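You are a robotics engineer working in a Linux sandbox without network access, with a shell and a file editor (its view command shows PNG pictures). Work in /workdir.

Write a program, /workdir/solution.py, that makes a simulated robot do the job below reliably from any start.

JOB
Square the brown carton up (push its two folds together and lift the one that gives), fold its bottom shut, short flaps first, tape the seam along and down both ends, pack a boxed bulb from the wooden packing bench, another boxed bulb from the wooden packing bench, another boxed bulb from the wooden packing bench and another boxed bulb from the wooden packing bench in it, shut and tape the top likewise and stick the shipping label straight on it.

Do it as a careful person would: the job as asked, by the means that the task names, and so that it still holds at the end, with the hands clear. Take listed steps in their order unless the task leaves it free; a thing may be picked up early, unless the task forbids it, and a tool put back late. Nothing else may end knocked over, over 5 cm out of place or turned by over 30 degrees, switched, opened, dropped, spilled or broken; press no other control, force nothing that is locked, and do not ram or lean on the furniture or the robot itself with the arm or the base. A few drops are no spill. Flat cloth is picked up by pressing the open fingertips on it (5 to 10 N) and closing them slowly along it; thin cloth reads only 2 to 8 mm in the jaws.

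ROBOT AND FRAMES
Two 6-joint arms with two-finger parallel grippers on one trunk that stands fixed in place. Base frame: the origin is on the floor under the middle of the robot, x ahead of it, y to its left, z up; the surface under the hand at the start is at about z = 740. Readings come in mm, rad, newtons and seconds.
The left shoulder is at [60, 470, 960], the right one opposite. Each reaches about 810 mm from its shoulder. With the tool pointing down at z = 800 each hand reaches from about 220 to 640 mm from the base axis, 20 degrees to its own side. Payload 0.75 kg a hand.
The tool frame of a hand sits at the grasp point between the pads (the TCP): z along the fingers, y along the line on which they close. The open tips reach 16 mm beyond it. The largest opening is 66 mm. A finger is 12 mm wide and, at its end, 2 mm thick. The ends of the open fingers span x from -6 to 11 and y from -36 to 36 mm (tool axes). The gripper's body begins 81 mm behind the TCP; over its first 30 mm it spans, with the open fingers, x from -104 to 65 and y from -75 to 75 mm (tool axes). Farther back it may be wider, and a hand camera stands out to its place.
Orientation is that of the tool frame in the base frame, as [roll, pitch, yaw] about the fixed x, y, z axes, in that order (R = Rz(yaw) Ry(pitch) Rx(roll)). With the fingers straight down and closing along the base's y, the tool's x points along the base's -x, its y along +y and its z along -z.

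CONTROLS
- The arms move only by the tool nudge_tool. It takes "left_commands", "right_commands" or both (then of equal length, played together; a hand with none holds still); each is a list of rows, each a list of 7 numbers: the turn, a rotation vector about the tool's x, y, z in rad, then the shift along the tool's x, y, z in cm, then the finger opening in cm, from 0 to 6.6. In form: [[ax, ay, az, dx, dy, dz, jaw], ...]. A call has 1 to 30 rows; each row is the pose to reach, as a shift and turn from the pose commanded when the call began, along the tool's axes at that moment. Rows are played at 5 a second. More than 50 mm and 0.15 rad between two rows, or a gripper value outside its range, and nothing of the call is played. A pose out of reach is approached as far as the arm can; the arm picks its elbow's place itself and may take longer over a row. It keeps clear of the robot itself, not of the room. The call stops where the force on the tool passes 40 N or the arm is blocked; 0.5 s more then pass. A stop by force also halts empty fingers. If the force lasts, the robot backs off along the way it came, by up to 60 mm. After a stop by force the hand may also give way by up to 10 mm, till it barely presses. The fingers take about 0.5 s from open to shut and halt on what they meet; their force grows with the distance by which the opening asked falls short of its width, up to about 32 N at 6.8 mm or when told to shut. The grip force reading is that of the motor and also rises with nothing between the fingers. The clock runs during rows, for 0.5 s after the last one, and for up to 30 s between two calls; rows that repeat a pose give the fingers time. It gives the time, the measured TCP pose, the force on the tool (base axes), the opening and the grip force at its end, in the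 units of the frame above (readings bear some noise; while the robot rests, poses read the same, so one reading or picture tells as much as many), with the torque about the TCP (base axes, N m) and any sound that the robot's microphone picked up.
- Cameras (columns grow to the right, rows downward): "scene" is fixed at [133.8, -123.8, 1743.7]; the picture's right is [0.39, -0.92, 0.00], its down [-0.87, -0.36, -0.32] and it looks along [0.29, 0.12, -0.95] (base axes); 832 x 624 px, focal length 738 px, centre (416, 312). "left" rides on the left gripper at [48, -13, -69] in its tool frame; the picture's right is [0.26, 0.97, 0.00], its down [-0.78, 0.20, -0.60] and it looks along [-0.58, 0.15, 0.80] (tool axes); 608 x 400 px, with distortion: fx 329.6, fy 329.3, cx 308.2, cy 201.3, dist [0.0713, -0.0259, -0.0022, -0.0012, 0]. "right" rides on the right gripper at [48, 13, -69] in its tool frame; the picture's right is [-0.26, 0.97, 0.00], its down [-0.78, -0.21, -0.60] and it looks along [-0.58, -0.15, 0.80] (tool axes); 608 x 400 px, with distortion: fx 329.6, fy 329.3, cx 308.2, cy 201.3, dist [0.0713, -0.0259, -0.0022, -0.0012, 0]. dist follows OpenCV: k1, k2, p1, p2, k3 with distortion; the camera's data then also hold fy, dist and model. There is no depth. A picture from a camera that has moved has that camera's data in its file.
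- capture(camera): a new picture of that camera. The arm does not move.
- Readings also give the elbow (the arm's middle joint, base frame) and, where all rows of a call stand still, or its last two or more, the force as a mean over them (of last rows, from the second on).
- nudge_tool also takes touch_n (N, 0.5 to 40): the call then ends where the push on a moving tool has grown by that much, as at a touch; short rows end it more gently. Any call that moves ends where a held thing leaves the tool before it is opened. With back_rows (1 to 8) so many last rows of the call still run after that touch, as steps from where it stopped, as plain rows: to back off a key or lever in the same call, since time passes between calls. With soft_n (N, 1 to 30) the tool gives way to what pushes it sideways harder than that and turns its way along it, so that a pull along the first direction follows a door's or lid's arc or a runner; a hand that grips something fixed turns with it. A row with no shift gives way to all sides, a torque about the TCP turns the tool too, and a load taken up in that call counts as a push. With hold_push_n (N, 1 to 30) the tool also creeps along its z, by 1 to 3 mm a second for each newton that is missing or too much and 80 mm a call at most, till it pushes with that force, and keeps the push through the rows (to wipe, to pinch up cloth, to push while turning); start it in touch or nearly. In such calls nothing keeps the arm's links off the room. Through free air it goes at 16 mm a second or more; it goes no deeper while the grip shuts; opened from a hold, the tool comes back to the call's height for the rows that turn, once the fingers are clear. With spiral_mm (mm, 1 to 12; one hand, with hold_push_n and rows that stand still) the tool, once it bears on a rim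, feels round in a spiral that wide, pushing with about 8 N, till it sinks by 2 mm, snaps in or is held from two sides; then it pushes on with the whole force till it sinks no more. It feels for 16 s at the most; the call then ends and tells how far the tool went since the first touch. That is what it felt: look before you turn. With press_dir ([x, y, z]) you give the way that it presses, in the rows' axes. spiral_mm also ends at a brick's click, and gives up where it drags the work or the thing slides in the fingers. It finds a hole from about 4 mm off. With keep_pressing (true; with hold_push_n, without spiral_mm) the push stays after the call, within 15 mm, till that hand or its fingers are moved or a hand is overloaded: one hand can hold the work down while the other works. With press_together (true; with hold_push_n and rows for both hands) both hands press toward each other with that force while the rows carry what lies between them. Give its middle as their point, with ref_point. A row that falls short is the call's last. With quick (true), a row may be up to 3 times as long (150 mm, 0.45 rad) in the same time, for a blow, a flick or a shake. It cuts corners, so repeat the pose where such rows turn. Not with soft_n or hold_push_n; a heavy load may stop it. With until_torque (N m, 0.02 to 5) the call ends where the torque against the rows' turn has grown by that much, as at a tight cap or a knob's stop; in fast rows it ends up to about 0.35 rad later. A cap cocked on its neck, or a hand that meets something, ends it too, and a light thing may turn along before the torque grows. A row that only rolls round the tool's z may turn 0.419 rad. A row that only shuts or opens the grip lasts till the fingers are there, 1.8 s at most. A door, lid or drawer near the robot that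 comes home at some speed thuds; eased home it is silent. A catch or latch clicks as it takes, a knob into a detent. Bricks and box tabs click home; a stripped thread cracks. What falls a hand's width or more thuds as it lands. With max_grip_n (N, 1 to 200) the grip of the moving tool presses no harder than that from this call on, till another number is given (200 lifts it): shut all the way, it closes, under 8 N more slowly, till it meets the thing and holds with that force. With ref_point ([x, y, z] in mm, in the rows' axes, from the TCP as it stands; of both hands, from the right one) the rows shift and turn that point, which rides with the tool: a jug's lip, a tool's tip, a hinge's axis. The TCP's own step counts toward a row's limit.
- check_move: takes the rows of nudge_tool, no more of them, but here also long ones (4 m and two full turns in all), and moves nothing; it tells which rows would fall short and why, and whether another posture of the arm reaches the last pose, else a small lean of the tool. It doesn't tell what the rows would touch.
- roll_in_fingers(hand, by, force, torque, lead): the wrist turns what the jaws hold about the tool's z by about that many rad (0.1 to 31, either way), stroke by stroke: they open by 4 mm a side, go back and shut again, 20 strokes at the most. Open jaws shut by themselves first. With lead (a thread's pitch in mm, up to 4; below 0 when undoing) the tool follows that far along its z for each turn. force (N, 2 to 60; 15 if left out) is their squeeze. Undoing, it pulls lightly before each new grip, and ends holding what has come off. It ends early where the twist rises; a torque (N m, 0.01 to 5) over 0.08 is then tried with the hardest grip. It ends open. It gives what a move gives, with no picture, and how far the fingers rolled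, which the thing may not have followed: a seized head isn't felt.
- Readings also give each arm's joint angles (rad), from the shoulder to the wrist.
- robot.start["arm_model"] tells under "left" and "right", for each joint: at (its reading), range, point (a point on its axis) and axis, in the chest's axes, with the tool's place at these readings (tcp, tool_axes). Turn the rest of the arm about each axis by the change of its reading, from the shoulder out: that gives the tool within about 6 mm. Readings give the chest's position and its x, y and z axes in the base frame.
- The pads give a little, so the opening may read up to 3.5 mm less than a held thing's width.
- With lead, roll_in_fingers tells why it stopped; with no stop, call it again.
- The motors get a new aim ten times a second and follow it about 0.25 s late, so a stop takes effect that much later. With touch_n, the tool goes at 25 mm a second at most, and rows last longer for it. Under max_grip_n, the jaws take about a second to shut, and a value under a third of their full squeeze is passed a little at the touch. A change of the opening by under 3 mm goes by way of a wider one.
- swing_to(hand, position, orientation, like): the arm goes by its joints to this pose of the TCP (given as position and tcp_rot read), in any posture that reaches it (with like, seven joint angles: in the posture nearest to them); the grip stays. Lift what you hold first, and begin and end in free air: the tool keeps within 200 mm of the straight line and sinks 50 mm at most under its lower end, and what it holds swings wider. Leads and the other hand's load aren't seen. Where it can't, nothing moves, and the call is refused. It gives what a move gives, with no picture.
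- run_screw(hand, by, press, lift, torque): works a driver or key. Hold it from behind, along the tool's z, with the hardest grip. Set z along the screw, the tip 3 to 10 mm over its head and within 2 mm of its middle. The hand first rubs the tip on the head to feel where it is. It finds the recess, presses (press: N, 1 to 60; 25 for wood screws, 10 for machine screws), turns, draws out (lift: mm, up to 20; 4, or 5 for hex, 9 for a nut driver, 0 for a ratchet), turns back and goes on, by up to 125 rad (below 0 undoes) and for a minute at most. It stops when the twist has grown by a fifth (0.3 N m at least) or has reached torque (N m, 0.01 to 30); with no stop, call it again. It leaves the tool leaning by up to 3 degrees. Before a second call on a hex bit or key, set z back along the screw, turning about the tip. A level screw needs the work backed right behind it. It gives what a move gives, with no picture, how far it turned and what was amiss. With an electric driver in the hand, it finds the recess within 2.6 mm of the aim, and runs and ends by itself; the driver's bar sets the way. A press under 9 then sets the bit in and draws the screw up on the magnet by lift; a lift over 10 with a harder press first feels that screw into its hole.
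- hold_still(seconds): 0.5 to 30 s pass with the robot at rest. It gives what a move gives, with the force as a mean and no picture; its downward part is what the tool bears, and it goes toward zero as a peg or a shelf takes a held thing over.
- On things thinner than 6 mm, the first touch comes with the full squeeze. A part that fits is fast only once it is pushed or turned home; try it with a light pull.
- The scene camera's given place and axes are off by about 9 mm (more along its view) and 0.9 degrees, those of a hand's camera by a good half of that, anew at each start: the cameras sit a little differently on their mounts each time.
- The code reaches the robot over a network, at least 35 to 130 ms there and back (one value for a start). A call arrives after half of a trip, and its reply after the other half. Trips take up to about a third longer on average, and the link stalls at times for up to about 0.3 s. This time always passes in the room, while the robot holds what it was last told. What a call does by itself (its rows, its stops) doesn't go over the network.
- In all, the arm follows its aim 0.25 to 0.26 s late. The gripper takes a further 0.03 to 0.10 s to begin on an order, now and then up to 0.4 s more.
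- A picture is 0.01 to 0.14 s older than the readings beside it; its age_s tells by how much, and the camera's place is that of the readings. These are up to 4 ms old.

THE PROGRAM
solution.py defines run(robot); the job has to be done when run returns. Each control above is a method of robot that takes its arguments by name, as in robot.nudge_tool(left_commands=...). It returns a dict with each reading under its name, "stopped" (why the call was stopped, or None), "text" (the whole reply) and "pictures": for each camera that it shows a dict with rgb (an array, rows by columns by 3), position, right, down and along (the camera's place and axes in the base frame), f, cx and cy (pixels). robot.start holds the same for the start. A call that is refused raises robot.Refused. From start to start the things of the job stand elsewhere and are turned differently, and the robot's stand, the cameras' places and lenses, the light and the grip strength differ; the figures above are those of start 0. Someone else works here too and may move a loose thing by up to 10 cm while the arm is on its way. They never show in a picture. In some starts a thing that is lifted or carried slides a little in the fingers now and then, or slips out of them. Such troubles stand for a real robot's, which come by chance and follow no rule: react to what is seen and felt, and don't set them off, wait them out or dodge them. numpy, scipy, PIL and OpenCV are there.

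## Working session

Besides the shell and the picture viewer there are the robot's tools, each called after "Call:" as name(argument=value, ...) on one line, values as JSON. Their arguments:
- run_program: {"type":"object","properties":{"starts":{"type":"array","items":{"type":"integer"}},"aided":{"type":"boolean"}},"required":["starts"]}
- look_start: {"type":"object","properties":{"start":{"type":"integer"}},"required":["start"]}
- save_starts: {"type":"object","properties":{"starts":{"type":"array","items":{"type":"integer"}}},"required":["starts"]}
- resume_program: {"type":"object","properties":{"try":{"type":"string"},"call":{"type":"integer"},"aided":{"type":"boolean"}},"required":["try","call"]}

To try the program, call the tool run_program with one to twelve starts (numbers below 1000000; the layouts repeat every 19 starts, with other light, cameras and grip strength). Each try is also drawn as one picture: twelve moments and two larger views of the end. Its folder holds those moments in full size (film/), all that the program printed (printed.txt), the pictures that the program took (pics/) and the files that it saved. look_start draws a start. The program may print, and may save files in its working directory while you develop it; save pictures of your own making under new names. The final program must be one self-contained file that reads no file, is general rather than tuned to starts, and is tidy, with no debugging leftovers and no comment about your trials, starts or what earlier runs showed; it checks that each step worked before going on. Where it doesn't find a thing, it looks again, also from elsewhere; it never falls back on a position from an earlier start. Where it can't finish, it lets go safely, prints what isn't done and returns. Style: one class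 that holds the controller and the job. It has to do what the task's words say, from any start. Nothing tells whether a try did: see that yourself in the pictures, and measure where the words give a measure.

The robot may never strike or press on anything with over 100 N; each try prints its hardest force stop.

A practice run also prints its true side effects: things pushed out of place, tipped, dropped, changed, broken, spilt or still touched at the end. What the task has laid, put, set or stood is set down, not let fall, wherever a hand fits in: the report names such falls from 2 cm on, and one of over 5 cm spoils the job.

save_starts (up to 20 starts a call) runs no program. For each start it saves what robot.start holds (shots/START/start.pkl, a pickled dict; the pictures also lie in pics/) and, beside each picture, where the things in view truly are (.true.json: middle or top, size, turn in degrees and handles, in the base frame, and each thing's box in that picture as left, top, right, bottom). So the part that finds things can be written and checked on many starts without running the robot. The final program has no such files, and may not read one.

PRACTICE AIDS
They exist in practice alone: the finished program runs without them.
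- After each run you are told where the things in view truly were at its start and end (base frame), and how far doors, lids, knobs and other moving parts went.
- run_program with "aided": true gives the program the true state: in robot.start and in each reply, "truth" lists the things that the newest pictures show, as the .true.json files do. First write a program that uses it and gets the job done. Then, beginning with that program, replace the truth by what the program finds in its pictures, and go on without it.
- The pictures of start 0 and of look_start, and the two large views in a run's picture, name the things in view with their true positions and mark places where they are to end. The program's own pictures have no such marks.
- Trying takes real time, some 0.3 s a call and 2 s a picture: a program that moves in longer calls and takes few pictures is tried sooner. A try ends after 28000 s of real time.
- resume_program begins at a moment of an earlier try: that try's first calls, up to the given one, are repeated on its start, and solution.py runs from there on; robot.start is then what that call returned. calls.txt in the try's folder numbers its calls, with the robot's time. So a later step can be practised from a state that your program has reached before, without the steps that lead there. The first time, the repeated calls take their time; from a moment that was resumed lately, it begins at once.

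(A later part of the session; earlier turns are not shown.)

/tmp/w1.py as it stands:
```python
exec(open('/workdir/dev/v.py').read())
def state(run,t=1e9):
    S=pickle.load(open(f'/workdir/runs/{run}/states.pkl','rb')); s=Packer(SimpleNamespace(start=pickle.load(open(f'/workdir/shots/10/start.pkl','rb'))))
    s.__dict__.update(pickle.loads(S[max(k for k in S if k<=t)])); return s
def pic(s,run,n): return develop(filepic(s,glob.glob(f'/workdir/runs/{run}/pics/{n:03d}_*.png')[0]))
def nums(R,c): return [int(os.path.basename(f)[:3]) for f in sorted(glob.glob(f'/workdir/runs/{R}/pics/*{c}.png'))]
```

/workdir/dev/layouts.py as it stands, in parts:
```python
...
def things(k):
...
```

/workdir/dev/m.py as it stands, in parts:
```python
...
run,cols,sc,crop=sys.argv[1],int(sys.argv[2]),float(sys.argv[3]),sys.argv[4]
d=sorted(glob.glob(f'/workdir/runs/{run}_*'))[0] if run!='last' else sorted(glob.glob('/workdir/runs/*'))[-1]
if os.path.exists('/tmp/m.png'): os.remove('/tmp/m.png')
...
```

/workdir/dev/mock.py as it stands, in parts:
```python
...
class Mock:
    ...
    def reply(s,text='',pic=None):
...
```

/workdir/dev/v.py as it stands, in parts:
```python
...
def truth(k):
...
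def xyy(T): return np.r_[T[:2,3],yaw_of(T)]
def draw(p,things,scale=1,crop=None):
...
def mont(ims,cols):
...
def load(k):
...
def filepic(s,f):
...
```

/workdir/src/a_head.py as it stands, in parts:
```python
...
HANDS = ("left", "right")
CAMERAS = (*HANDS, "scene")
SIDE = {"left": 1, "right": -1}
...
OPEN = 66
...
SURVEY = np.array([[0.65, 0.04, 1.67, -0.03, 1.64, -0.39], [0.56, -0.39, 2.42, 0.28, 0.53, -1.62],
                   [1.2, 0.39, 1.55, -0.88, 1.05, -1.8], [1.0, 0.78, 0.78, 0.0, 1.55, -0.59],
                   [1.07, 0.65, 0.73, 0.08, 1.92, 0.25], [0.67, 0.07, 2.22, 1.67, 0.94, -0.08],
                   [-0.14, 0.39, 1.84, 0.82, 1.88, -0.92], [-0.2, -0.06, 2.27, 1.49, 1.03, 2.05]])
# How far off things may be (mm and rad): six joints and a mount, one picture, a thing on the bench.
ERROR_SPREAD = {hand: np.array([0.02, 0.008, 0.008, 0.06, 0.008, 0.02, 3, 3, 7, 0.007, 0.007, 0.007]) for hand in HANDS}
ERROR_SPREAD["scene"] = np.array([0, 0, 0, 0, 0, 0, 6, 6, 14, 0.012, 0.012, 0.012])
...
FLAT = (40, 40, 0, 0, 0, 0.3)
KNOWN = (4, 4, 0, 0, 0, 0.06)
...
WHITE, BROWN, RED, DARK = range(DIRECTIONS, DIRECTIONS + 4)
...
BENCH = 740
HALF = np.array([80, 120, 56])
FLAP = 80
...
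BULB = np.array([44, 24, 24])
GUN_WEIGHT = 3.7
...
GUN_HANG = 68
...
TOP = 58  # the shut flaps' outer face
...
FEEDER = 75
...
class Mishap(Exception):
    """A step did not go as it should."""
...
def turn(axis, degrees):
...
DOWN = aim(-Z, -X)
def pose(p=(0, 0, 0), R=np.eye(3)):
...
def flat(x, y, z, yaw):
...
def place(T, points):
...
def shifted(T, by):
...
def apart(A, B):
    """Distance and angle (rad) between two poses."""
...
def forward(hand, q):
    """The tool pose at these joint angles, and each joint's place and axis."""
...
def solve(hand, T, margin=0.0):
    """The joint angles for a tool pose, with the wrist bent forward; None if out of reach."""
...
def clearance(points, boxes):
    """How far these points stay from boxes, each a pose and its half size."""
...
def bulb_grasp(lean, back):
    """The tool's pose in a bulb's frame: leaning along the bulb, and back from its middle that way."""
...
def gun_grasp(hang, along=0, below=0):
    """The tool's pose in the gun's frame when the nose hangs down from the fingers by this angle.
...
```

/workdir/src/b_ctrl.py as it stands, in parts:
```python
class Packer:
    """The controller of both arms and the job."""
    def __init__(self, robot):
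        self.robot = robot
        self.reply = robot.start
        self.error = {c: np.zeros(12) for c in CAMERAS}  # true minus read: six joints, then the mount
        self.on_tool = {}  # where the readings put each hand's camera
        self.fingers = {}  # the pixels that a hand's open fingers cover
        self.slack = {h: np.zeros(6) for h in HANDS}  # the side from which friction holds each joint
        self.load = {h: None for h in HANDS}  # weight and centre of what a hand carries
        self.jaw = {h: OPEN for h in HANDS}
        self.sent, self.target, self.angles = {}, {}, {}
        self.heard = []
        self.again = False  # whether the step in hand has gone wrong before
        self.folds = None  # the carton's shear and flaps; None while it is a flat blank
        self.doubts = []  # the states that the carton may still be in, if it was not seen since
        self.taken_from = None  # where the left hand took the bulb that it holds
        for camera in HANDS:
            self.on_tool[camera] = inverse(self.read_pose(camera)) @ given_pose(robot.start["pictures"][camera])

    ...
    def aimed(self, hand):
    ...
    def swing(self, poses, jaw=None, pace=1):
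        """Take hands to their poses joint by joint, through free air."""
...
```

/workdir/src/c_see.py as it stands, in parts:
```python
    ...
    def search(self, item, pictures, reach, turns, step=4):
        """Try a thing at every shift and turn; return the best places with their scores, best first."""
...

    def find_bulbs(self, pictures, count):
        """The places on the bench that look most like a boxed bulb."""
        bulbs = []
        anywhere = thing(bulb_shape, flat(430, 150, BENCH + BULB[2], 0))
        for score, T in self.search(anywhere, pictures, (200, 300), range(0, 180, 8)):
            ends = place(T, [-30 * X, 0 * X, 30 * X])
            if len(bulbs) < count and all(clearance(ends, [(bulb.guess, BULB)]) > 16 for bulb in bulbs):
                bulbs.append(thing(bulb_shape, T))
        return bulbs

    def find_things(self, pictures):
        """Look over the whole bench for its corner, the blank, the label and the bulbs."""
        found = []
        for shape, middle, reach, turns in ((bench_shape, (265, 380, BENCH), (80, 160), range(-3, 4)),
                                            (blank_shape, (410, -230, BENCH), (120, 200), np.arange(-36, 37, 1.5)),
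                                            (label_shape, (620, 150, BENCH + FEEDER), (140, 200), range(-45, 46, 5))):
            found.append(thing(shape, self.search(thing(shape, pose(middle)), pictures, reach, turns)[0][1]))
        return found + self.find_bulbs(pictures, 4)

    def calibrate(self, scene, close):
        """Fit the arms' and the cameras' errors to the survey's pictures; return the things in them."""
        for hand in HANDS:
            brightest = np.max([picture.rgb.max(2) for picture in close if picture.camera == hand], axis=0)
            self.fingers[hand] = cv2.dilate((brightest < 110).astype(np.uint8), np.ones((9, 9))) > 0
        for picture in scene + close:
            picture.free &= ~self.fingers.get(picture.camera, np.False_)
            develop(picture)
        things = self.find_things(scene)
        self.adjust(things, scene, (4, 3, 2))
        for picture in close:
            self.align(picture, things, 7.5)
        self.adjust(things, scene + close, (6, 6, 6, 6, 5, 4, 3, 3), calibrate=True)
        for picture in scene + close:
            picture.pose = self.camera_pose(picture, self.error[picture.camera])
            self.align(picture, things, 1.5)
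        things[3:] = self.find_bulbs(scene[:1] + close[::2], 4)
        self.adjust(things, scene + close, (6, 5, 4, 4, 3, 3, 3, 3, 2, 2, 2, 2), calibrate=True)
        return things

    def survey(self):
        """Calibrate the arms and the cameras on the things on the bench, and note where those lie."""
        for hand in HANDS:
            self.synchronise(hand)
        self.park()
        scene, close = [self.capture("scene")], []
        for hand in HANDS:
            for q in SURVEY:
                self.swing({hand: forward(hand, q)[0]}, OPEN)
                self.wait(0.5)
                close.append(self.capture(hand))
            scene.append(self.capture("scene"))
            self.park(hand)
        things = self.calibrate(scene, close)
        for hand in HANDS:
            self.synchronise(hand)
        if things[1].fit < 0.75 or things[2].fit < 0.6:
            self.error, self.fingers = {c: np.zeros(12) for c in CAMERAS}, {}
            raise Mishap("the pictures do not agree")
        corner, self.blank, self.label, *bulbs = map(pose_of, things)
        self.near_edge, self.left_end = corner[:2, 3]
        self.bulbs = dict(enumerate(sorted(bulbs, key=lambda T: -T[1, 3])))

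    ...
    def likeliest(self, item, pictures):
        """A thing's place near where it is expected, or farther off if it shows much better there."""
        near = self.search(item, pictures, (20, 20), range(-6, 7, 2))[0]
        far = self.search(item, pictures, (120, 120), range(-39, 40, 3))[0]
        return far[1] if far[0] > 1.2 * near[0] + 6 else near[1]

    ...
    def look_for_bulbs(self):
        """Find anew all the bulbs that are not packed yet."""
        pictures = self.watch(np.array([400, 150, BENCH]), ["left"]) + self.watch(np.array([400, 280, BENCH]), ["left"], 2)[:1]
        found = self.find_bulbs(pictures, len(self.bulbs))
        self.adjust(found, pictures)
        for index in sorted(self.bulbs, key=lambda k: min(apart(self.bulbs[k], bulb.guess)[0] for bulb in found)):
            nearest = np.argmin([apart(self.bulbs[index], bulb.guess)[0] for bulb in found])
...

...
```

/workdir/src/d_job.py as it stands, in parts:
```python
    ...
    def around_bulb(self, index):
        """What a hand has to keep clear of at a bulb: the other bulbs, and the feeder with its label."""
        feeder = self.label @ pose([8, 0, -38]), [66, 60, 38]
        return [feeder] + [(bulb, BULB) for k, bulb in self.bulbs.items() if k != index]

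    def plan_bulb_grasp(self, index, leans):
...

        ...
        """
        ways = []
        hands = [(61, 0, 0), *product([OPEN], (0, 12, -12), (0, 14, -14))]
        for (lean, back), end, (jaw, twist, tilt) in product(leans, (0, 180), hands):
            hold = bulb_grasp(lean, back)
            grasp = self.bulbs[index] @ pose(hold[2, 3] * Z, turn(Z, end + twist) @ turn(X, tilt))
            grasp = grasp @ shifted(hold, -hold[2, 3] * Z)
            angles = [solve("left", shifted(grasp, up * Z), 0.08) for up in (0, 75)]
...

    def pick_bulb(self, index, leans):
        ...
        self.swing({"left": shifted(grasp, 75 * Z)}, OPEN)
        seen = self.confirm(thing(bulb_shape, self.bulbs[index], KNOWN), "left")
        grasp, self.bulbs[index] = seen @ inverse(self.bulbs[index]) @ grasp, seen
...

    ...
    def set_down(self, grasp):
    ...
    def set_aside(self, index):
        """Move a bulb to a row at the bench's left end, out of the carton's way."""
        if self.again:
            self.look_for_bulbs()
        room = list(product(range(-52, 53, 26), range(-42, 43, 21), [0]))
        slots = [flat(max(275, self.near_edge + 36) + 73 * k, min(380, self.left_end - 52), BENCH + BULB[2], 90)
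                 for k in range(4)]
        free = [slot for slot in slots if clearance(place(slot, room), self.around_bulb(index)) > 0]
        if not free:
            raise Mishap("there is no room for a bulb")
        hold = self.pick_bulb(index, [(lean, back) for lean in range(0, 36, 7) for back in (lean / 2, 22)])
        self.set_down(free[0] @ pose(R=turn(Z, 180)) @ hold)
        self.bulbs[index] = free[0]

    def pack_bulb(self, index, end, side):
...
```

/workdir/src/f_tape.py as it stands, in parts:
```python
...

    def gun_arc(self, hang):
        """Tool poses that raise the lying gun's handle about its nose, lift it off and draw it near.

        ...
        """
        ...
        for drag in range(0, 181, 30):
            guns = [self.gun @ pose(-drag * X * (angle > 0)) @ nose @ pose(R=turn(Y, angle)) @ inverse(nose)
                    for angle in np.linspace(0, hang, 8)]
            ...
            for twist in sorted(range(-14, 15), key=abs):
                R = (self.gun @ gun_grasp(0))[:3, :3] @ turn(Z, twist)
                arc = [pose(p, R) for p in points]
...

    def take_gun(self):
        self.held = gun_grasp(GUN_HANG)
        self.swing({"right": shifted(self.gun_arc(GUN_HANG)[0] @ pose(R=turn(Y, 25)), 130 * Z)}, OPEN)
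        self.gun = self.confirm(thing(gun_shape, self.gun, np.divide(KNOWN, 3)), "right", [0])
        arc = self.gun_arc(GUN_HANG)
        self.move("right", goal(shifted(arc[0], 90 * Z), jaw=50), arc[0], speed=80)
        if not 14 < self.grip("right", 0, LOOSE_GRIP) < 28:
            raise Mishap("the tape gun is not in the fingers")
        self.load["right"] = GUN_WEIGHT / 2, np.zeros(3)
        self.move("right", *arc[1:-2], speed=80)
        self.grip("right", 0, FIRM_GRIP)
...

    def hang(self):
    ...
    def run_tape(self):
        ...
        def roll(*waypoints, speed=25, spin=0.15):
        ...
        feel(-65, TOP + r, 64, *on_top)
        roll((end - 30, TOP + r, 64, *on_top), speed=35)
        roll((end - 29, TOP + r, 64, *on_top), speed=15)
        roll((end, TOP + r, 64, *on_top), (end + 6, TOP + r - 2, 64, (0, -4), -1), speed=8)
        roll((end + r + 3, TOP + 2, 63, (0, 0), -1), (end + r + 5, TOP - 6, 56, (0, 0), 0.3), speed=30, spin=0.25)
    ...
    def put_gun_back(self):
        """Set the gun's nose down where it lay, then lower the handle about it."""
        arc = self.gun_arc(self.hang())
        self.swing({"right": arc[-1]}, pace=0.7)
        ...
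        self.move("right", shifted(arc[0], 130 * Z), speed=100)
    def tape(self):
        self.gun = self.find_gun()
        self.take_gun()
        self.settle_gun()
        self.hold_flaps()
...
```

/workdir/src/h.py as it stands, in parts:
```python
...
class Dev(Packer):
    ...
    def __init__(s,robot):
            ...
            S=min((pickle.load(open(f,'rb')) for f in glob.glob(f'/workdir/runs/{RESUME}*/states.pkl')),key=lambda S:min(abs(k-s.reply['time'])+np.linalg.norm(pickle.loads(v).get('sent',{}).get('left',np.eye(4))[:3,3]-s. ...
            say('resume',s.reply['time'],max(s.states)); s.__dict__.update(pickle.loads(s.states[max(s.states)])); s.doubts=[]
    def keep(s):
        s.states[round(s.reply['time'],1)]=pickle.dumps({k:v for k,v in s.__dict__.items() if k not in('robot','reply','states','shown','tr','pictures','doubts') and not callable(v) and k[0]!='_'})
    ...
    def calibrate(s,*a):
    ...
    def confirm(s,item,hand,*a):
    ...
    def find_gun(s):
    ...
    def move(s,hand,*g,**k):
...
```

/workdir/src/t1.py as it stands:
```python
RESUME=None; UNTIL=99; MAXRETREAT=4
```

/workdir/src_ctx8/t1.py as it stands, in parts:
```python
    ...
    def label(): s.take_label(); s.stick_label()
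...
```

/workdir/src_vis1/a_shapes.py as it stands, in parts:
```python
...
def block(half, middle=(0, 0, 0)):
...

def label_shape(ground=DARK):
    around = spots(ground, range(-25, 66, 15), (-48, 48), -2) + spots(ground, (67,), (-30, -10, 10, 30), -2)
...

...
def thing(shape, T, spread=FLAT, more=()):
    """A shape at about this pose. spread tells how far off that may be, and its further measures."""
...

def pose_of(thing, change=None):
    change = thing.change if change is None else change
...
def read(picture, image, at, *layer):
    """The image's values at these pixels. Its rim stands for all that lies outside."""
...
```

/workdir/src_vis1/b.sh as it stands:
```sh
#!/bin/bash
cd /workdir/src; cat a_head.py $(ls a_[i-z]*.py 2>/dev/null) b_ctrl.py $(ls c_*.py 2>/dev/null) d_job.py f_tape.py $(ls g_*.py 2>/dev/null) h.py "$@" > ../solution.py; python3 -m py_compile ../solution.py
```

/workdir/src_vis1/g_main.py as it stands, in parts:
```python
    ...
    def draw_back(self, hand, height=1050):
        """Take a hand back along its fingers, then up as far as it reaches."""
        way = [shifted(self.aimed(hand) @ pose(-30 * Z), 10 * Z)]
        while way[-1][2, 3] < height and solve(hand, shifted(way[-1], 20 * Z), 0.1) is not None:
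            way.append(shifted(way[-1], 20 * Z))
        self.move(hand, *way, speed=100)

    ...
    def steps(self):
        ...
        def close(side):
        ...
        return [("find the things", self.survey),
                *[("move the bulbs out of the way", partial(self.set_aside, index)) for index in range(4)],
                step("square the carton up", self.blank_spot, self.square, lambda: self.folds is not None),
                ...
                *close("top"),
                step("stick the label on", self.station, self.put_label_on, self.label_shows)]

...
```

```bash
cd /workdir; sed -i "s|d=sorted(glob.glob(f'/workdir/runs/{run}_\*'))\[0\]|d=sorted(glob.glob(f'/workdir/runs/{run}*'))[0]|" dev/m.py; ls runs/076_start9/pics/*.png | xargs -n1 basename | tr '\n' ' ' | cut -c1-700; echo; awk '$2>175 && $2<200' runs/076_start9/calls.txt; grep -h "boxed bulb" runs/076_start9/pics/*true* 2>/dev/null | head -3; ls runs/076_start9/film
```

```text
000_left.png 000_right.png 000_scene.png 004_scene.png 007_left.png 011_left.png 015_left.png 019_left.png 022_left.png 026_left.png 030_left.png 035_left.png 036_scene.png 041_right.png 045_right.png 049_right.png 053_right.png 056_right.png 060_right.png 064_right.png 069_right.png 070_scene.png 078_left.png 091_left.png 104_left.png 117_left.png 130_scene.png 139_left.png 140_right.png 141_scene.png 144_scene.png 161_left.png 162_right.png 163_scene.png 166_scene.png 175_left.png 176_right.png 177_scene.png 181_scene.png 193_left.png 195_right.png 196_scene.png 200_scene.png 210_left.png 211_right.png 212_scene.png 216_scene.png 225_left.png 226_right.png 227_scene.png 230_scene.png 238_l

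93 176.0 s nudge_tool
94 179.5 s nudge_tool
95 180.5 s hold_still
96 180.6 s capture
97 182.4 s nudge_tool
98 184.8 s nudge_tool
99 186.2 s nudge_tool
100 189.5 s nudge_tool
101 190.7 s nudge_tool
102 191.6 s nudge_tool
103 192.8 s nudge_tool
104 194.0 s nudge_tool
105 197.0 s nudge_tool
106 198.1 s hold_still
107 198.1 s capture
00_0s.png
01_47s.png
02_137s.png
03_213s.png
04_341s.png
05_451s.png
06_549s.png
07_560s.png
08_641s.png
09_677s.png
10_731s.png
11_749s.png
```

```bash
cd /workdir; python3 dev/m.py 076_start9 3 1.2 100,60,480,400 130 141 163 177 196 212
```

```text
(1368, 816)
```

View /tmp/m.png

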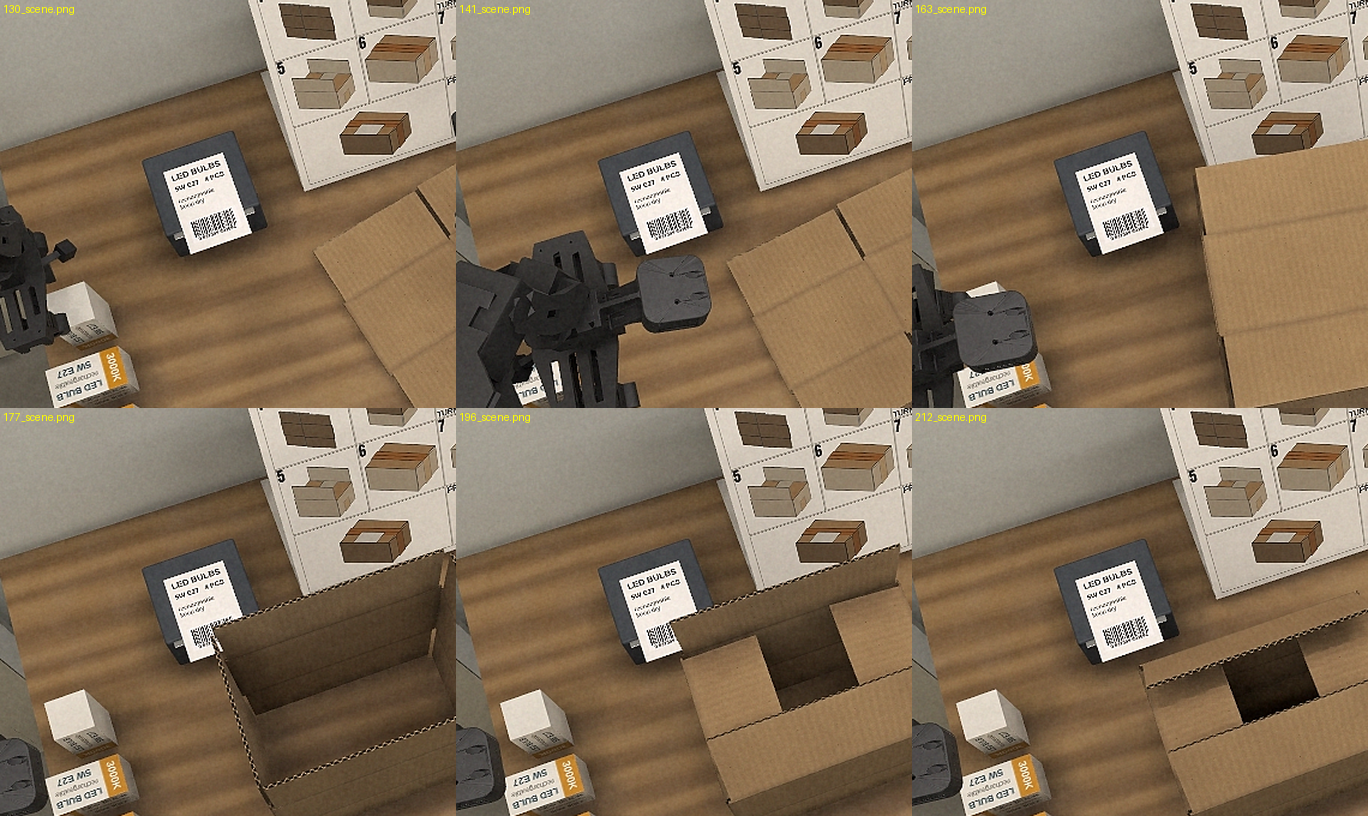

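```bash
cd /workdir; sed -n '/== 5/,$p' runs/076_start0/log.txt | cut -c1-150 | tail -n +9| head -22; for k in 6 16; do echo; head -8 runs/076_start$k/log.txt | cut -c1-200; grep hover runs/076_start$k/log.txt | cut -c1-80| head -12; done;  python3 dev/m.py 076_start6 2 0.9 - 4 130
```

```text
   STOP stopped in row 17 (right hand): the arm was blocked; the commanded pose is now the measured one
RETREAT <run_path>.Mishap: the arm was stopped ['square:1043', 'follow:560', 'play:1588', 'play:536']
   T: carton[399 -52 742]y-88t0
   T: lw=7
   locate carton (398 -39 -0) z 822 d [13 -9] [5 0 0 0 0 0] fit 0.42 1107
   locate blank_ (398 -125 2) z 740 d [13 -15] [] fit 0.73 570
   hover likeliest:1639 57 [4 -4] far 57 [4 -4]
   T: btf=-4 carton[379 -48 742]y-105t0 lbf=1 ltf=10 lw=88
   T: rbf=-1
   locate carton (375 -56 -15) z 822 d [-10 -26] [3 0 0 0 0 0] fit 0.67 1124
   locate blank_ (407 -89 2) z 740 d [22 21] [] fit 0.28 583
== 6 stand the carton on end 299.6
   hover likeliest:1639 58 [0 0] far 58 [0 0]
   T: carton[315 13 861]y-89t63 fbf=1 lw=89
   locate carton (365 14 0) z 876 d [-13 -1] [2 0 -9 21 -1 13] fit 0.46 1487
   locate carton (496 -63 -3) z 822 d [121 -7] [3 0 0 0 0 0] fit 0.32 1145
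   locate carton (367 15 -2) z 876 d [-11 0] [3 0 -25 -11 1 14] fit 0.44 1676
   locate carton (494 -68 -0) z 822 d [119 -12] [3 0 0 0 0 0] fit 0.33 1084
   locate carton (370 15 -1) z 876 d [-8 0] [2 0 -24 -10 1 -3] fit 0.48 1793
   locate carton (495 -64 0) z 822 d [119 -8] [3 0 0 0 0 0] fit 0.34 987
RETREAT <run_path>.Mishap: it is not to be seen ['see_carton:1441', 'find_carton:825', 'find:1623', 'find:813']
   locate carton (366 14 0) z 876 d [-12 -1] [2 0 -9 21 -1 -4] fit 0.46 1574

== 0 find the things 0.0
   T: bbf=0 btf=0 carton[376 -199 742]y-84t0 fbf=0 label[635 73 815]y-95t0 lbf=0 lw=2 rbf=0 rtf=0
   T: ftf=0 ltf=0
  fits [54 96 99 94 96 95 96]
  bench 249 230 blank (377 -278 6) label (627 72 -6) (359 161 150) (490 119 172) (349 15 155) (486 8 116) cpu 20
   [-5 -2 6 23 21 27 4 2 2 0 -1 -6] [2 -2 0 -3 37 15 1 -2 -2 0 1 2] [0 0 0 0 0 0 -5 2 9 14 6 -6]
== 1 move the bulbs out of the way 122.1
   confirm bulb_ (358 161 149) d [-0.2  0.1] -0.2 fit 1.0 26 tint 0.96
   hover likeliest:1639 40 [0 0] far 40 [0 0]
   hover likeliest:1639 20 [0 0] far 20 [0 0]
   hover likeliest:1639 5 [-8 12] far 15 [88 -52]
   hover likeliest:1639 5 [-8 8] far 18 [120 -36]
   hover likeliest:1639 4 [-8 20] far 18 [120 -36]
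   hover likeliest:1639 4 [-8 8] far 19 [120 -36]

== 0 find the things 0.0
   T: bbf=0 btf=0 carton[416 -228 742]y-80t0 fbf=0 label[631 99 815]y-67t0 lbf=0 lw=2 rbf=0 rtf=0
   T: ltf=0
   T: ftf=0
  fits [54 91 88 87 89 93 90]
  bench 194 340 blank (433 -304 10) label (631 103 23) (498 165 5) (363 164 23) (470 19 167) (342 12 162) cpu 18
   [22 2 -4 -70 -3 30 -2 -3 0 4 0 -4] [12 7 -5 -21 -19 -8 4 3 -1 -8 -3 -4] [0 0 0 0 0 0 -4 -12 16 8 1 10]
== 1 move the bulbs out of the way 123.8
   hover likeliest:1639 40 [0 0] far 40 [0 0]
   hover likeliest:1639 17 [8 -8] far 17 [8 -8]
   hover likeliest:1639 18 [8 -12] far 19 [40 -8]
   hover likeliest:1639 16 [12 -8] far 17 [88 -112]
   hover likeliest:1639 15 [4 -8] far 17 [88 -112]
(1496, 561)
```

```bash
cd /workdir; ls runs/076_start6/pics/*scene.png | xargs -n1 basename | tr '\n' ' '; python3 - <<'E'
exec(open('/tmp/w1.py').read())
for R in ('076_start6',):
    s=state(R); print([ (n) for n in nums(R,'scene')]); 
E
python3 dev/m.py 076_start6 2 0.9 - $(ls runs/076_start6/pics/*scene.png | xargs -n1 basename | cut -c1-3 | sed -n '2p;10p')
```

```text
000_scene.png 004_scene.png 036_scene.png 070_scene.png 130_scene.png 148_scene.png 151_scene.png 170_scene.png 174_scene.png 187_scene.png 191_scene.png 204_scene.png 208_scene.png 221_scene.png 225_scene.png [0, 4, 36, 70, 130, 148, 151, 170, 174, 187, 191, 204, 208, 221, 225]
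(1496, 561)
```

View /tmp/m.png

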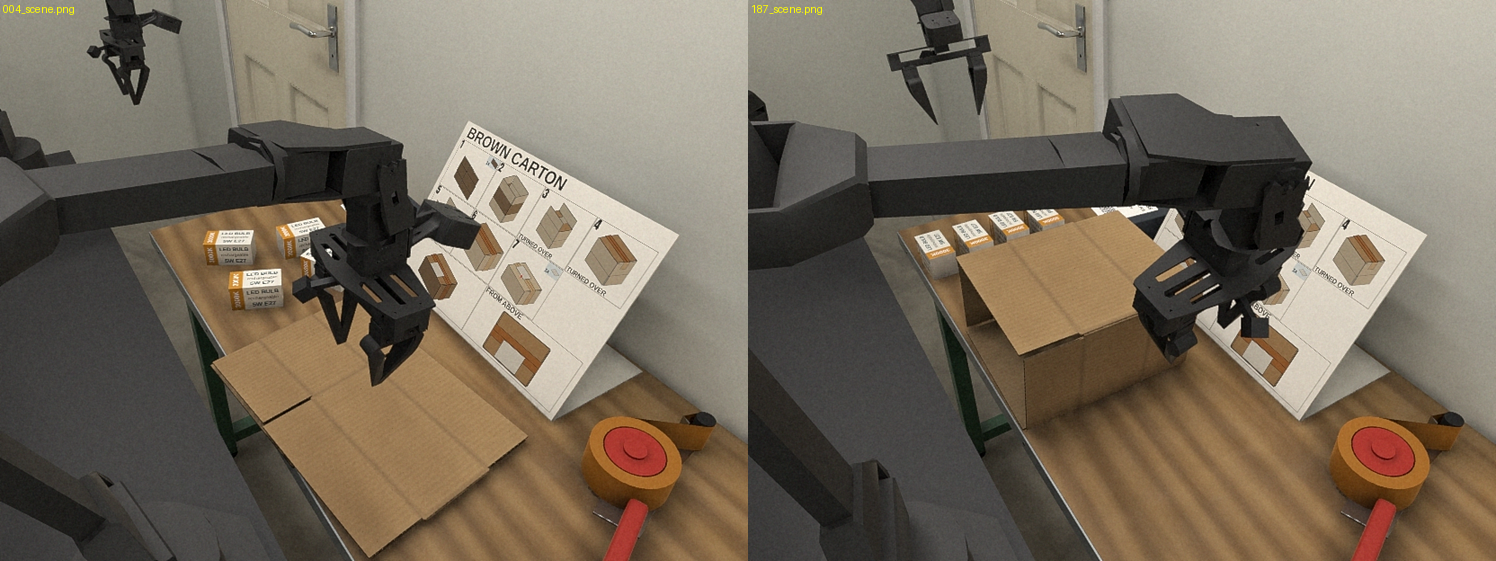

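```bash
cd /workdir/src; python3 - <<'E'
def sub(f,*pairs):
    s=open(f).read()
    for a,b in pairs:
        assert s.count(a)==1,(f,a,s.count(a)); s=s.replace(a,b)
    open(f,'w').write(s)
sub('a_shapes.py',('''def label_shape(''','''def standing_bulb_shape():
    around = [(44, y, z, BROWN) for y, z in product((-31, -10, 10, 31), repeat=2) if 31 in (abs(y), abs(z))]
    return block(BULB - 0.3), around + [(-44, y, z, WHITE) for y, z in product(range(-18, 19, 9), repeat=2)]


def label_shape('''),
('''def pose_of(''','''def on_end(bulb):
    return bulb[2, 0] < -0.5


def bulb_thing(T, spread=FLAT):
    return thing(standing_bulb_shape if on_end(T) else bulb_shape, T, spread)


def pose_of('''))
sub('c_see.py',('''    def find_bulbs(self, pictures, count):
        """The places on the bench that look most like a boxed bulb."""
        bulbs = []
        anywhere = thing(bulb_shape, flat(430, 150, BENCH + BULB[2], 0))
        for score, T in self.search(anywhere, pictures, (200, 300), range(0, 180, 8)):
            ends = place(T, [-30 * X, 0 * X, 30 * X])
            if len(bulbs) < count and all(clearance(ends, [(bulb.guess, BULB)]) > 16 for bulb in bulbs):
                bulbs.append(thing(bulb_shape, T))
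        return bulbs

    def find_things(self, pictures):
        """Look over the whole bench for its corner, the blank, the label and the bulbs."""
        found = []
        for shape, middle, reach, turns in ((bench_shape, (265, 380, BENCH), (80, 160), range(-3, 4)),
                                            (blank_shape, (410, -230, BENCH), (120, 200), np.arange(-36, 37, 1.5)),
                                            (label_shape, (620, 150, BENCH + FEEDER), (140, 200), range(-45, 46, 5))):
            found.append(thing(shape, self.search(thing(shape, pose(middle)), pictures, reach, turns)[0][1]))
        return found + self.find_bulbs(pictures, 4)
''','''    def find_bulbs(self, pictures, count, standing=False):
        """The places on the bench that look most like a boxed bulb that lies, or else stands on end."""
        places = self.search(bulb_thing(pose([430, 150, BENCH + BULB[2]])), pictures, (200, 300), range(0, 180, 8))
        if standing:
            places += self.search(bulb_thing(pose([430, 150, BENCH + BULB[0]], turn(Y, 90))), pictures, (200, 300), range(0, 90, 9))
        bulbs = []
        for score, T in sorted(places, key=lambda scored: -scored[0]):
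            ends = place(T, [-30 * X, 0 * X, 30 * X])
            if len(bulbs) < count and all(clearance(ends, [(bulb.guess, BULB)]) > 16 for bulb in bulbs):
                bulbs.append(bulb_thing(T))
        return bulbs

    def best_place(self, shape, middle, pictures, reach, turns):
        return thing(shape, self.search(thing(shape, pose(middle)), pictures, reach, turns)[0][1])
'''),
('''        things = self.find_things(scene)
''','''        things = [self.best_place(blank_shape, (410, -230, BENCH), scene, (120, 200), np.arange(-36, 37, 1.5)),
                  self.best_place(label_shape, (620, 150, BENCH + FEEDER), scene, (140, 200), range(-45, 46, 5)),
                  *self.find_bulbs(scene, 4)]
'''),
('''        things[3:] = self.find_bulbs(scene[:1] + close[::2], 4)
''','''        things[2:] = [self.best_place(bench_shape, (265, 400, BENCH), scene + close, (80, 140), np.arange(-2, 2.1, 0.5)),
                      *self.find_bulbs(scene[:1] + close[::2], 4)]
'''),
("if things[1].fit < 0.75 or things[2].fit < 0.6:","if things[0].fit < 0.75 or things[1].fit < 0.6:"),
("corner, self.blank, self.label, *bulbs = map","self.blank, self.label, corner, *bulbs = map"),
("if far[0] > 1.2 * near[0] + 6 else","if far[0] > max(1.2 * near[0] + 6, 28) else"),
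("found = self.find_bulbs(pictures, len(self.bulbs))","found = self.find_bulbs(pictures, len(self.bulbs), standing=True)"))
sub('d_job.py',('''        """What a hand has to keep clear of at a bulb: the other bulbs, and the feeder with its label."""
        feeder = self.label @ pose([8, 0, -38]), [66, 60, 38]
        return [feeder] + [(bulb, BULB) for k, bulb in self.bulbs.items() if k != index]
''','''        """What a hand has to keep clear of at a bulb: the label's feeder, the carton and the other bulbs."""
        boxes = [(self.label @ pose([8, 0, -38]), [66, 60, 38])]
        if self.folds is not None:
            boxes.append((self.carton, HALF + FLAP * Z))
        return boxes + [(bulb, BULB) for k, bulb in self.bulbs.items() if k != index]
'''),
('''        for (lean, back), end, (jaw, twist, tilt) in product(leans, (0, 180), hands):
            hold = bulb_grasp(lean, back)
            grasp = self.bulbs[index] @ pose(hold[2, 3] * Z, turn(Z, end + twist) @ turn(X, tilt))
''','''        sides = [turn(X, 90 * k) for k in range(4)] if on_end(self.bulbs[index]) else [np.eye(3), turn(Z, 180)]
        for (lean, back), side, (jaw, twist, tilt) in product(leans, sides, hands):
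            hold = bulb_grasp(lean, back)
            grasp = self.bulbs[index] @ pose(R=side) @ pose(hold[2, 3] * Z, turn(Z, twist) @ turn(X, tilt))
'''),
('''seen = self.confirm(thing(bulb_shape, self.bulbs[index], KNOWN), "left")''','''seen = self.confirm(bulb_thing(self.bulbs[index], KNOWN), "left")'''),
('''        """Move a bulb to a row at the bench's left end, out of the carton's way."""
        if self.again:
            self.look_for_bulbs()
''','''        """Lay a bulb in a row at the bench's left end, out of the carton's way."""
'''),
('''        hold = self.pick_bulb(index, [(lean, back) for lean in range(0, 36, 7) for back in (lean / 2, 22)])
        self.set_down(free[0] @ pose(R=turn(Z, 180)) @ hold)
        self.bulbs[index] = free[0]
''','''        leans = [(lean, back) for lean in range(0, 36, 7) for back in (lean / 2, 22)]
        hold = self.pick_bulb(index, [(44, 26), (50, 26)] if on_end(self.bulbs[index]) else leans)
        self.set_down(free[0] @ pose(R=turn(Z, 180)) @ hold)
        self.bulbs[index] = free[0]
        self.bulbs[index] = self.confirm(bulb_thing(free[0], KNOWN), "left")

    def clear_bulb(self, index):
        if self.again:
            self.look_for_bulbs()
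        self.set_aside(index)
'''),
('''            self.look_for_bulbs()
        tilt = 15
''','''            self.look_for_bulbs()
            if on_end(self.bulbs[index]) or self.bulbs[index][1, 3] < self.left_end - 130:
                self.set_aside(index)
        tilt = 15
'''))
sub('g_main.py',("partial(self.set_aside, index)","partial(self.clear_bulb, index)"),
('''        """Take a hand back along its fingers, then up as far as it reaches."""
        way = [shifted(self.aimed(hand) @ pose(-30 * Z), 10 * Z)]
        while way[-1][2, 3] < height and solve(hand, shifted(way[-1], 20 * Z), 0.1) is not None:
            way.append(shifted(way[-1], 20 * Z))
''','''        """Take a hand back along its fingers, then up, as far as it reaches."""
        way = [self.aimed(hand)]
        for step in [5 * Z - 15 * way[0][:3, 2]] * 2 + [20 * Z] * 20:
            if way[-1][2, 3] < height and solve(hand, shifted(way[-1], step), 0.05) is not None:
                way.append(shifted(way[-1], step))
'''),
('''                step("stick the label on"''','''                ("put the tape gun back", self.tidy_gun),
                step("stick the label on"'''))
sub('f_tape.py',('''    def gun_arc(self, hang):''','''    def gun_arc(self, lying, hang):'''),
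("guns = [self.gun @ pose(","guns = [lying @ pose("),("R = (self.gun @ gun_grasp(0))","R = (lying @ gun_grasp(0))"),
('''    def take_gun(self):
        self.held = gun_grasp(GUN_HANG)
        self.swing({"right": shifted(self.gun_arc(GUN_HANG)[0] @ pose(R=turn(Y, 25)), 130 * Z)}, OPEN)
        self.gun = self.confirm(thing(gun_shape, self.gun, np.divide(KNOWN, 3)), "right", [0])
        arc = self.gun_arc(GUN_HANG)
''','''    def take_gun(self, gun):
        self.held = gun_grasp(GUN_HANG)
        self.swing({"right": shifted(self.gun_arc(gun, GUN_HANG)[0] @ pose(R=turn(Y, 25)), 130 * Z)}, OPEN)
        gun = self.confirm(thing(gun_shape, gun, np.divide(KNOWN, 3)), "right", [0])
        arc = self.gun_arc(gun, GUN_HANG)
'''),
('''        self.load["right"] = GUN_WEIGHT / 2, np.zeros(3)
        self.move("right", *arc[1:-2]''','''        if self.gun_home is None:
            self.gun_home = gun
        self.load["right"] = GUN_WEIGHT / 2, np.zeros(3)
        self.move("right", *arc[1:-2]'''),
("arc = self.gun_arc(self.hang())","arc = self.gun_arc(self.gun_home, self.hang())"),
('''    def tape(self):
        self.gun = self.find_gun()
        self.take_gun()
''','''
    def tidy_gun(self):
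        """See that the gun lies where it was taken from, and else lay it there again."""
        gun = self.find_gun()
        if np.greater(apart(*(T @ pose([-142, 51, 0]) for T in (gun, self.gun_home))), (35, 0.35)).any():
            self.take_gun(gun)
            self.put_gun_back()
            raise Mishap("the tape gun was not in its place")

    def tape(self):
        self.take_gun(self.find_gun())
'''),
('''        roll((end - 30, TOP + r, 64, *on_top), speed=35)
        roll((end - 29, TOP + r, 64, *on_top), speed=15)
''','''        roll((end - 15, TOP + r, 64, *on_top), speed=35)
'''))
sub('b_ctrl.py',('''        for camera in HANDS:
''','''        self.gun_home = None
        for camera in HANDS:
'''))
sub('h.py',("s.doubts=[]\n","s.doubts=[]; s.__dict__.setdefault('gun_home',None)\n"))
E
./b.sh t1.py; cat ../dev/v.py | head -40; python3 ../dev/mock.py 10 | tail -12 | cut -c1-200
```

```text
import sys,pickle,glob,json,time,os
S='/workdir/src/'
exec(compile(''.join(open(f).read() for f in [S+'a_head.py']+sorted(glob.glob(S+'a_[i-z]*.py'))+[S+'b_ctrl.py']+sorted(glob.glob(S+'c_*.py'))+[S+'d_job.py',S+'f_tape.py']+sorted(glob.glob(S+'g_*.py'))),'src','exec'))
np.set_printoptions(precision=1,suppress=True,linewidth=200)
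L={}; exec(open('/workdir/dev/layouts.py').read().replace("__name__=='__main__'","0"),L)
def truth(k):
    o,b=L['things'](k%19); lw=o.get('left wall',o.get('back wall')); yaw=np.degrees(np.arctan2(-lw['axis'][1],-lw['axis'][0])); t=o['shipping label']
    return flat(*lw['centre'][:2],740,yaw)@pose([0,-120 if 'left wall' in o else 80,0]),[flat(*t['centre'],t['yaw']) for t in b],flat(*t['centre'],t['yaw']+90)
def xyy(T): return np.r_[T[:2,3],yaw_of(T)]
def draw(p,things,scale=1,crop=None):
    im=cv2.resize(p.rgb[...,::-1],None,fx=scale,fy=scale,interpolation=cv2.INTER_CUBIC if scale>1 else cv2.INTER_AREA); Q=np.vstack([outline(t)[0] for t in things])
    _,P,ac=in_view(p,Q,Q,6); uv=pixels(p,place(inverse(p.pose),P)); miss,cl=nearest_edges(p,uv,ac,2); fr=read(p,p.free,uv)
    for u,m,c,f in zip(uv,miss,cl,fr):
        if f: cv2.circle(im,tuple(int(v) for v in ((u+.5)*scale-.5)*16),int(12*max(scale,1)**.5),(0,255,0) if c>.1 and abs(m)<1.6 else (255,0,255),-1,cv2.LINE_AA,4)
    return im if crop is None else im[int(crop[1]*scale):int(crop[3]*scale),int(crop[0]*scale):int(crop[2]*scale)]
def mont(ims,cols):
    h=max(i.shape[0] for i in ims); w=max(i.shape[1] for i in ims); W=np.zeros((h*((len(ims)+cols-1)//cols),w*cols,3),'u1')
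    for j,i in enumerate(ims): W[(j//cols)*h:(j//cols)*h+i.shape[0],(j%cols)*w:(j%cols)*w+i.shape[1]]=i
    cv2.imwrite('/tmp/m.png',W)
def load(k):
    rec=pickle.load(open(f'/workdir/runs/071_start{k}/rec.pkl','rb')); s=Packer(SimpleNamespace(start=rec[0][1]))
    first=[s.picture_from(c,s.reply['pictures'][c]) for c in CAMERAS]; P=[]
    for c,r,last in rec[1:]: s.reply=last; P.append(s.picture_from(c,r['pictures'][c]))
    return s,first,P,rec
def filepic(s,f):
    d=json.load(open(f[:-4]+'.json')); d['rgb']=cv2.imread(f)[...,::-1].copy(); return s.picture_from(f[:-4].split('_')[-1],d)
def robot_of(k):
    s=Packer(SimpleNamespace(start=pickle.load(open(f'/workdir/shots/{k}/start.pkl','rb'))))
    for c in CAMERAS: s.picture_from(c,s.reply['pictures'][c])
    if os.path.exists(f'/tmp/cal{k}.pkl'): s.error,s.fingers=pickle.load(open(f'/tmp/cal{k}.pkl','rb'))[:2]
    return s
  ! run_tape:1333 left plat 7
  ! run_tape:1334 left carton 6
   tape shows True
== 23 put the tape gun back 967.4
== 24 stick the label on 978.0
  ! take_label:1392 left feeder 3
  ! take_label:1393 left feeder -6
  ! press:1410 hands 23
  ! press:1411 hands 26
  ! stick_label:1419 hands 33
== end 1043.2
mock done 362 calls 1043 s
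```

```bash
cd /workdir; cat > dev/cal.py <<'E'
exec(open('/workdir/dev/v.py').read())
from multiprocessing import Pool
def setq(s,h,T): s.reply[h+'_position']=T[:3,3]; s.reply[h+'_tcp_rot']=Rotation.from_matrix(T[:3,:3]).as_euler('xyz')
def one(R):
    k=int(R.split('start')[1]); st=dict(pickle.load(open(f'/workdir/shots/{k%19}/start.pkl','rb'))); s=Packer(SimpleNamespace(start=st))
    S=pickle.load(open(f'/workdir/runs/{R}/states.pkl','rb')); s.on_tool=pickle.loads(S[min(S)])['on_tool']
    F=sorted(glob.glob(f'/workdir/runs/{R}/pics/*.png'))[3:22]; scene=[];close=[]
    for i,f in enumerate(F):
        for h in HANDS: setq(s,h,forward(h,SURVEY[-1])[0] if i=={'left':9,'right':18}[h] else pose([300,420*SIDE[h],1000],DOWN))
        (scene if 'scene' in f else close).append(filepic(s,f))
    t0=time.time(); th=s.calibrate(scene,close); b,bl,l=truth(k)
    e=[xyy(pose_of(th[0]))-xyy(b),xyy(pose_of(th[1]))-xyy(l)]
    return f"{R} fits {[round(t.fit*100) for t in th]} bench {xyy(pose_of(th[2]))} blank {e[0]} label {e[1]} {time.time()-t0:.0f}s"
if __name__=='__main__':
    for r in Pool(4).imap(one,[os.path.basename(d) for a in sys.argv[1:] for d in sorted(glob.glob(f'/workdir/runs/{a}*'))]): print(r)
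E
nproc; OMP_NUM_THREADS=1 python3 dev/cal.py 076 072
```

```text
2
076_start0 fits [98, 100, 100, 96, 96, 95, 94] bench [203.8 390.6  -0.1] blank [-2.   1.8 -0. ] label [-2.6  1.1 -0.1] 35s
076_start1 fits [99, 100, 100, 95, 95, 92, 97] bench [249.1 340.1   0.3] blank [-2.9  1.   0.1] label [-5.3  2.5  0.7] 35s
076_start14 fits [99, 100, 100, 91, 96, 96, 93] bench [259.7 439.4  -0.3] blank [ 2.  -0.7 -0.2] label [ 2.7 -2.3 -0.2] 35s
076_start16 fits [93, 98, 96, 88, 92, 95, 91] bench [256.6 340.5   0.2] blank [3.7 2.5 0.4] label [0.7 3.  0.5] 35s
076_start17 fits [97, 100, 89, 96, 96, 96, 95] bench [257.9 389.2  -0.1] blank [ 1.5 -0.5  0.1] label [ 2.3 -1.5 -0. ] 32s
076_start3 fits [99, 99, 99, 96, 97, 96, 96] bench [257.1 437.   -0.4] blank [-1.7 -3.4 -0.1] label [-0.2 -5.9 -0.5] 32s
076_start6 fits [96, 99, 71, 93, 96, 95, 96] bench [253.5 341.8  -1. ] blank [-8.8 -0.2 -0.4] label [-7.9 -1.9 -0.5] 32s
076_start9 fits [98, 99, 97, 96, 96, 98, 98] bench [256.6 388.7   0.2] blank [3.9 0.7 0.2] label [ 1.5  0.7 -0. ] 32s
072_start10 fits [99, 99, 100, 96, 95, 94, 92] bench [206.5 491.3  -0.5] blank [-3.8  0.8 -0.3] label [-2.9 -0.8 -0.3] 15s
```

```bash
cd /workdir; python3 - <<'E'
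s=open('dev/cal.py').read()
s=s.replace('''{time.time()-t0:.0f}s"''','''\\n     "+' '.join(str(np.round(s.error[c]*([1e3]*6+[1]*3+[1e3]*3)).astype(int)[6*(c=='scene'):].tolist()).replace(',','') for c in CAMERAS)''')
s=s.replace("def one(R):","exec(os.environ.get('PRE',''))\ndef one(R):").replace("Pool(4)","Pool(2)")
open('dev/cal.py','w').write(s)
E
export OMP_NUM_THREADS=1; python3 dev/cal.py 076 072 | grep '^  '; PRE='for h in HANDS: ERROR_SPREAD[h][4]=.025' python3 dev/cal.py 076 072
```

```text
     [14 4 1 -45 3 -25 -1 -2 1 -2 -1 4] [8 0 0 -16 1 16 0 -3 -9 -1 1 3] [-6 3 -12 10 0 8]
     [16 0 -6 -46 30 -22 0 3 3 7 -6 -1] [25 5 -4 -58 8 53 -3 -2 5 1 -4 6] [-2 -2 7 -4 -4 -18]
     [8 2 -3 -12 -26 -53 5 1 -4 9 -3 4] [-21 -1 6 42 -15 59 1 -4 3 0 -13 -1] [6 -4 0 -2 2 -13]
     [23 1 -5 -70 -3 30 -2 -3 0 4 0 -4] [9 5 -3 -18 -23 -10 3 3 -1 -2 -3 -5] [-4 -10 17 9 2 10]
     [-6 0 0 25 -15 -52 1 4 2 1 5 12] [18 6 -8 -52 0 -56 4 -1 6 -2 10 -3] [7 0 9 -8 -2 -1]
     [22 2 -6 -39 -9 28 -5 2 6 -1 -1 -3] [29 -1 1 -102 11 -1 1 3 12 -6 1 1] [1 6 6 -14 -1 -9]
     [-4 -3 6 23 20 27 4 2 3 0 -1 -6] [1 -2 0 -3 37 15 1 -2 -2 1 1 3] [-4 3 9 14 5 -6]
     [-27 0 1 62 -5 15 2 -1 -14 1 -2 -5] [0 -1 2 19 -34 -46 -3 3 -8 6 1 -6] [-1 -1 -10 0 2 0]
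     [17 6 1 -46 0 -20 -2 3 1 5 -5 0] [-8 -2 4 21 8 2 -2 2 9 -7 2 2] [-5 -5 -3 6 3 16]
076_start0 fits [98, 100, 100, 96, 96, 95, 94] bench [205.6 391.8  -0.3] blank [-2.2  1.8 -0. ] label [-2.8  1.2 -0.1] 
     [14 4 1 -45 3 -26 -1 -2 1 -2 0 4] [8 0 -1 -16 1 16 0 -3 -9 -1 0 2] [-4 0 -13 7 -2 8]
076_start1 fits [99, 100, 100, 95, 95, 92, 97] bench [249.3 340.1   0.3] blank [-2.9  1.   0.1] label [-5.1  2.4  0.7] 
     [16 1 -7 -46 32 -22 0 3 3 6 -6 -1] [25 5 -5 -58 8 53 -3 -2 5 1 -4 6] [-2 -2 7 -4 -4 -18]
076_start14 fits [98, 100, 100, 91, 96, 96, 93] bench [259.5 439.4  -0.3] blank [ 1.9 -0.7 -0.2] label [ 2.5 -2.2 -0.2] 
     [9 1 -2 -12 -27 -53 5 1 -4 9 -3 4] [-20 -1 7 42 -16 59 1 -5 3 0 -13 -1] [6 -4 0 -2 2 -13]
076_start16 fits [93, 96, 95, 88, 90, 93, 90] bench [256.6 340.5   0.2] blank [3.5 2.4 0.4] label [0.6 2.9 0.5] 
     [23 1 -4 -70 -4 30 -2 -3 0 4 0 -4] [9 5 -2 -17 -25 -10 3 3 -1 -1 -3 -5] [-4 -10 17 9 2 11]
076_start17 fits [97, 100, 89, 95, 96, 96, 96] bench [261.  390.6  -0.5] blank [ 1.3 -0.7  0.1] label [ 2.  -1.7 -0.1] 
     [-5 -1 1 25 -16 -52 1 4 2 1 5 11] [17 5 -7 -52 0 -56 4 -1 6 -1 10 -3] [10 -1 8 -9 -5 0]
076_start3 fits [99, 99, 99, 96, 97, 96, 96] bench [257.1 437.   -0.4] blank [-1.7 -3.4 -0.1] label [-0.2 -5.9 -0.5] 
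     [22 2 -6 -39 -9 28 -5 2 6 0 -1 -3] [29 -1 1 -102 12 -1 1 3 12 -6 1 1] [1 6 6 -14 -1 -9]
076_start6 fits [96, 99, 71, 93, 96, 95, 96] bench [253.5 341.8  -1. ] blank [-8.7 -0.2 -0.4] label [-7.8 -1.9 -0.5] 
     [-5 -2 6 23 22 27 4 2 3 -1 -1 -6] [1 -1 -1 -3 39 15 1 -2 -2 0 1 2] [-4 3 9 14 5 -6]
076_start9 fits [98, 99, 96, 96, 96, 97, 98] bench [256.5 388.7   0.2] blank [3.8 0.7 0.2] label [ 1.4  0.6 -0. ] 
     [-27 0 1 62 -5 15 2 -1 -14 1 -2 -5] [1 -2 4 19 -36 -46 -3 3 -8 6 1 -5] [-1 -1 -10 0 2 0]
072_start10 fits [99, 99, 100, 96, 95, 94, 92] bench [206.5 491.3  -0.5] blank [-3.8  0.8 -0.3] label [-2.9 -0.7 -0.3] 
     [17 6 1 -46 0 -20 -2 3 1 5 -5 0] [-8 -2 4 21 8 2 -2 2 9 -7 2 2] [-5 -5 -3 6 3 16]
```

```bash
cd /workdir; sed -i 's/np.array(\[0.02, 0.008, 0.008, 0.06, 0.008, 0.02, 3, 3, 7/np.array([0.018, 0.005, 0.006, 0.05, 0.02, 0.035, 3, 3, 7/' src/a_head.py; cat > /tmp/a.py <<'E'
import sys; sys.argv=['x']; __name__='x'
exec(open('/workdir/dev/cal.py').read())
for k in (0,6,16): st=pickle.load(open(f'/workdir/shots/{k}/start.pkl','rb')); print(st['chest position'],st['chest axes'])
old=Packer.calibrate
def cal(s,scene,close):
    th=old(s,scene,close); P=close; mont([draw(P[i],th,.66) for i in (0,1,2,4,5,6,8,9,10,12,13,14)],4); return th
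Packer.calibrate=cal
print(one('076_start6'))
E
python3 /tmp/a.py
```

```text
[-0.0, 0.0, 960.0] [[1.0, 0.0004, 0.0], [-0.0004, 1.0, 0.0], [0.0, 0.0, 1.0]]
[0.1, -0.0, 959.9] [[1.0, 0.0004, 0.0], [-0.0004, 1.0, 0.0], [0.0, 0.0, 1.0]]
[0.0, 0.1, 959.9] [[1.0, 0.0, 0.0], [0.0, 1.0, 0.0], [0.0, 0.0, 1.0]]
076_start6 fits [96, 99, 71, 93, 96, 95, 96] bench [253.7 341.8  -1. ] blank [-8.7 -0.3 -0.4] label [-7.7 -2.  -0.6] 
     [-5 -1 5 23 22 30 4 2 3 -1 -2 -4] [1 -1 -1 -3 39 17 1 -2 -2 0 1 1] [-4 3 9 14 5 -6]
```

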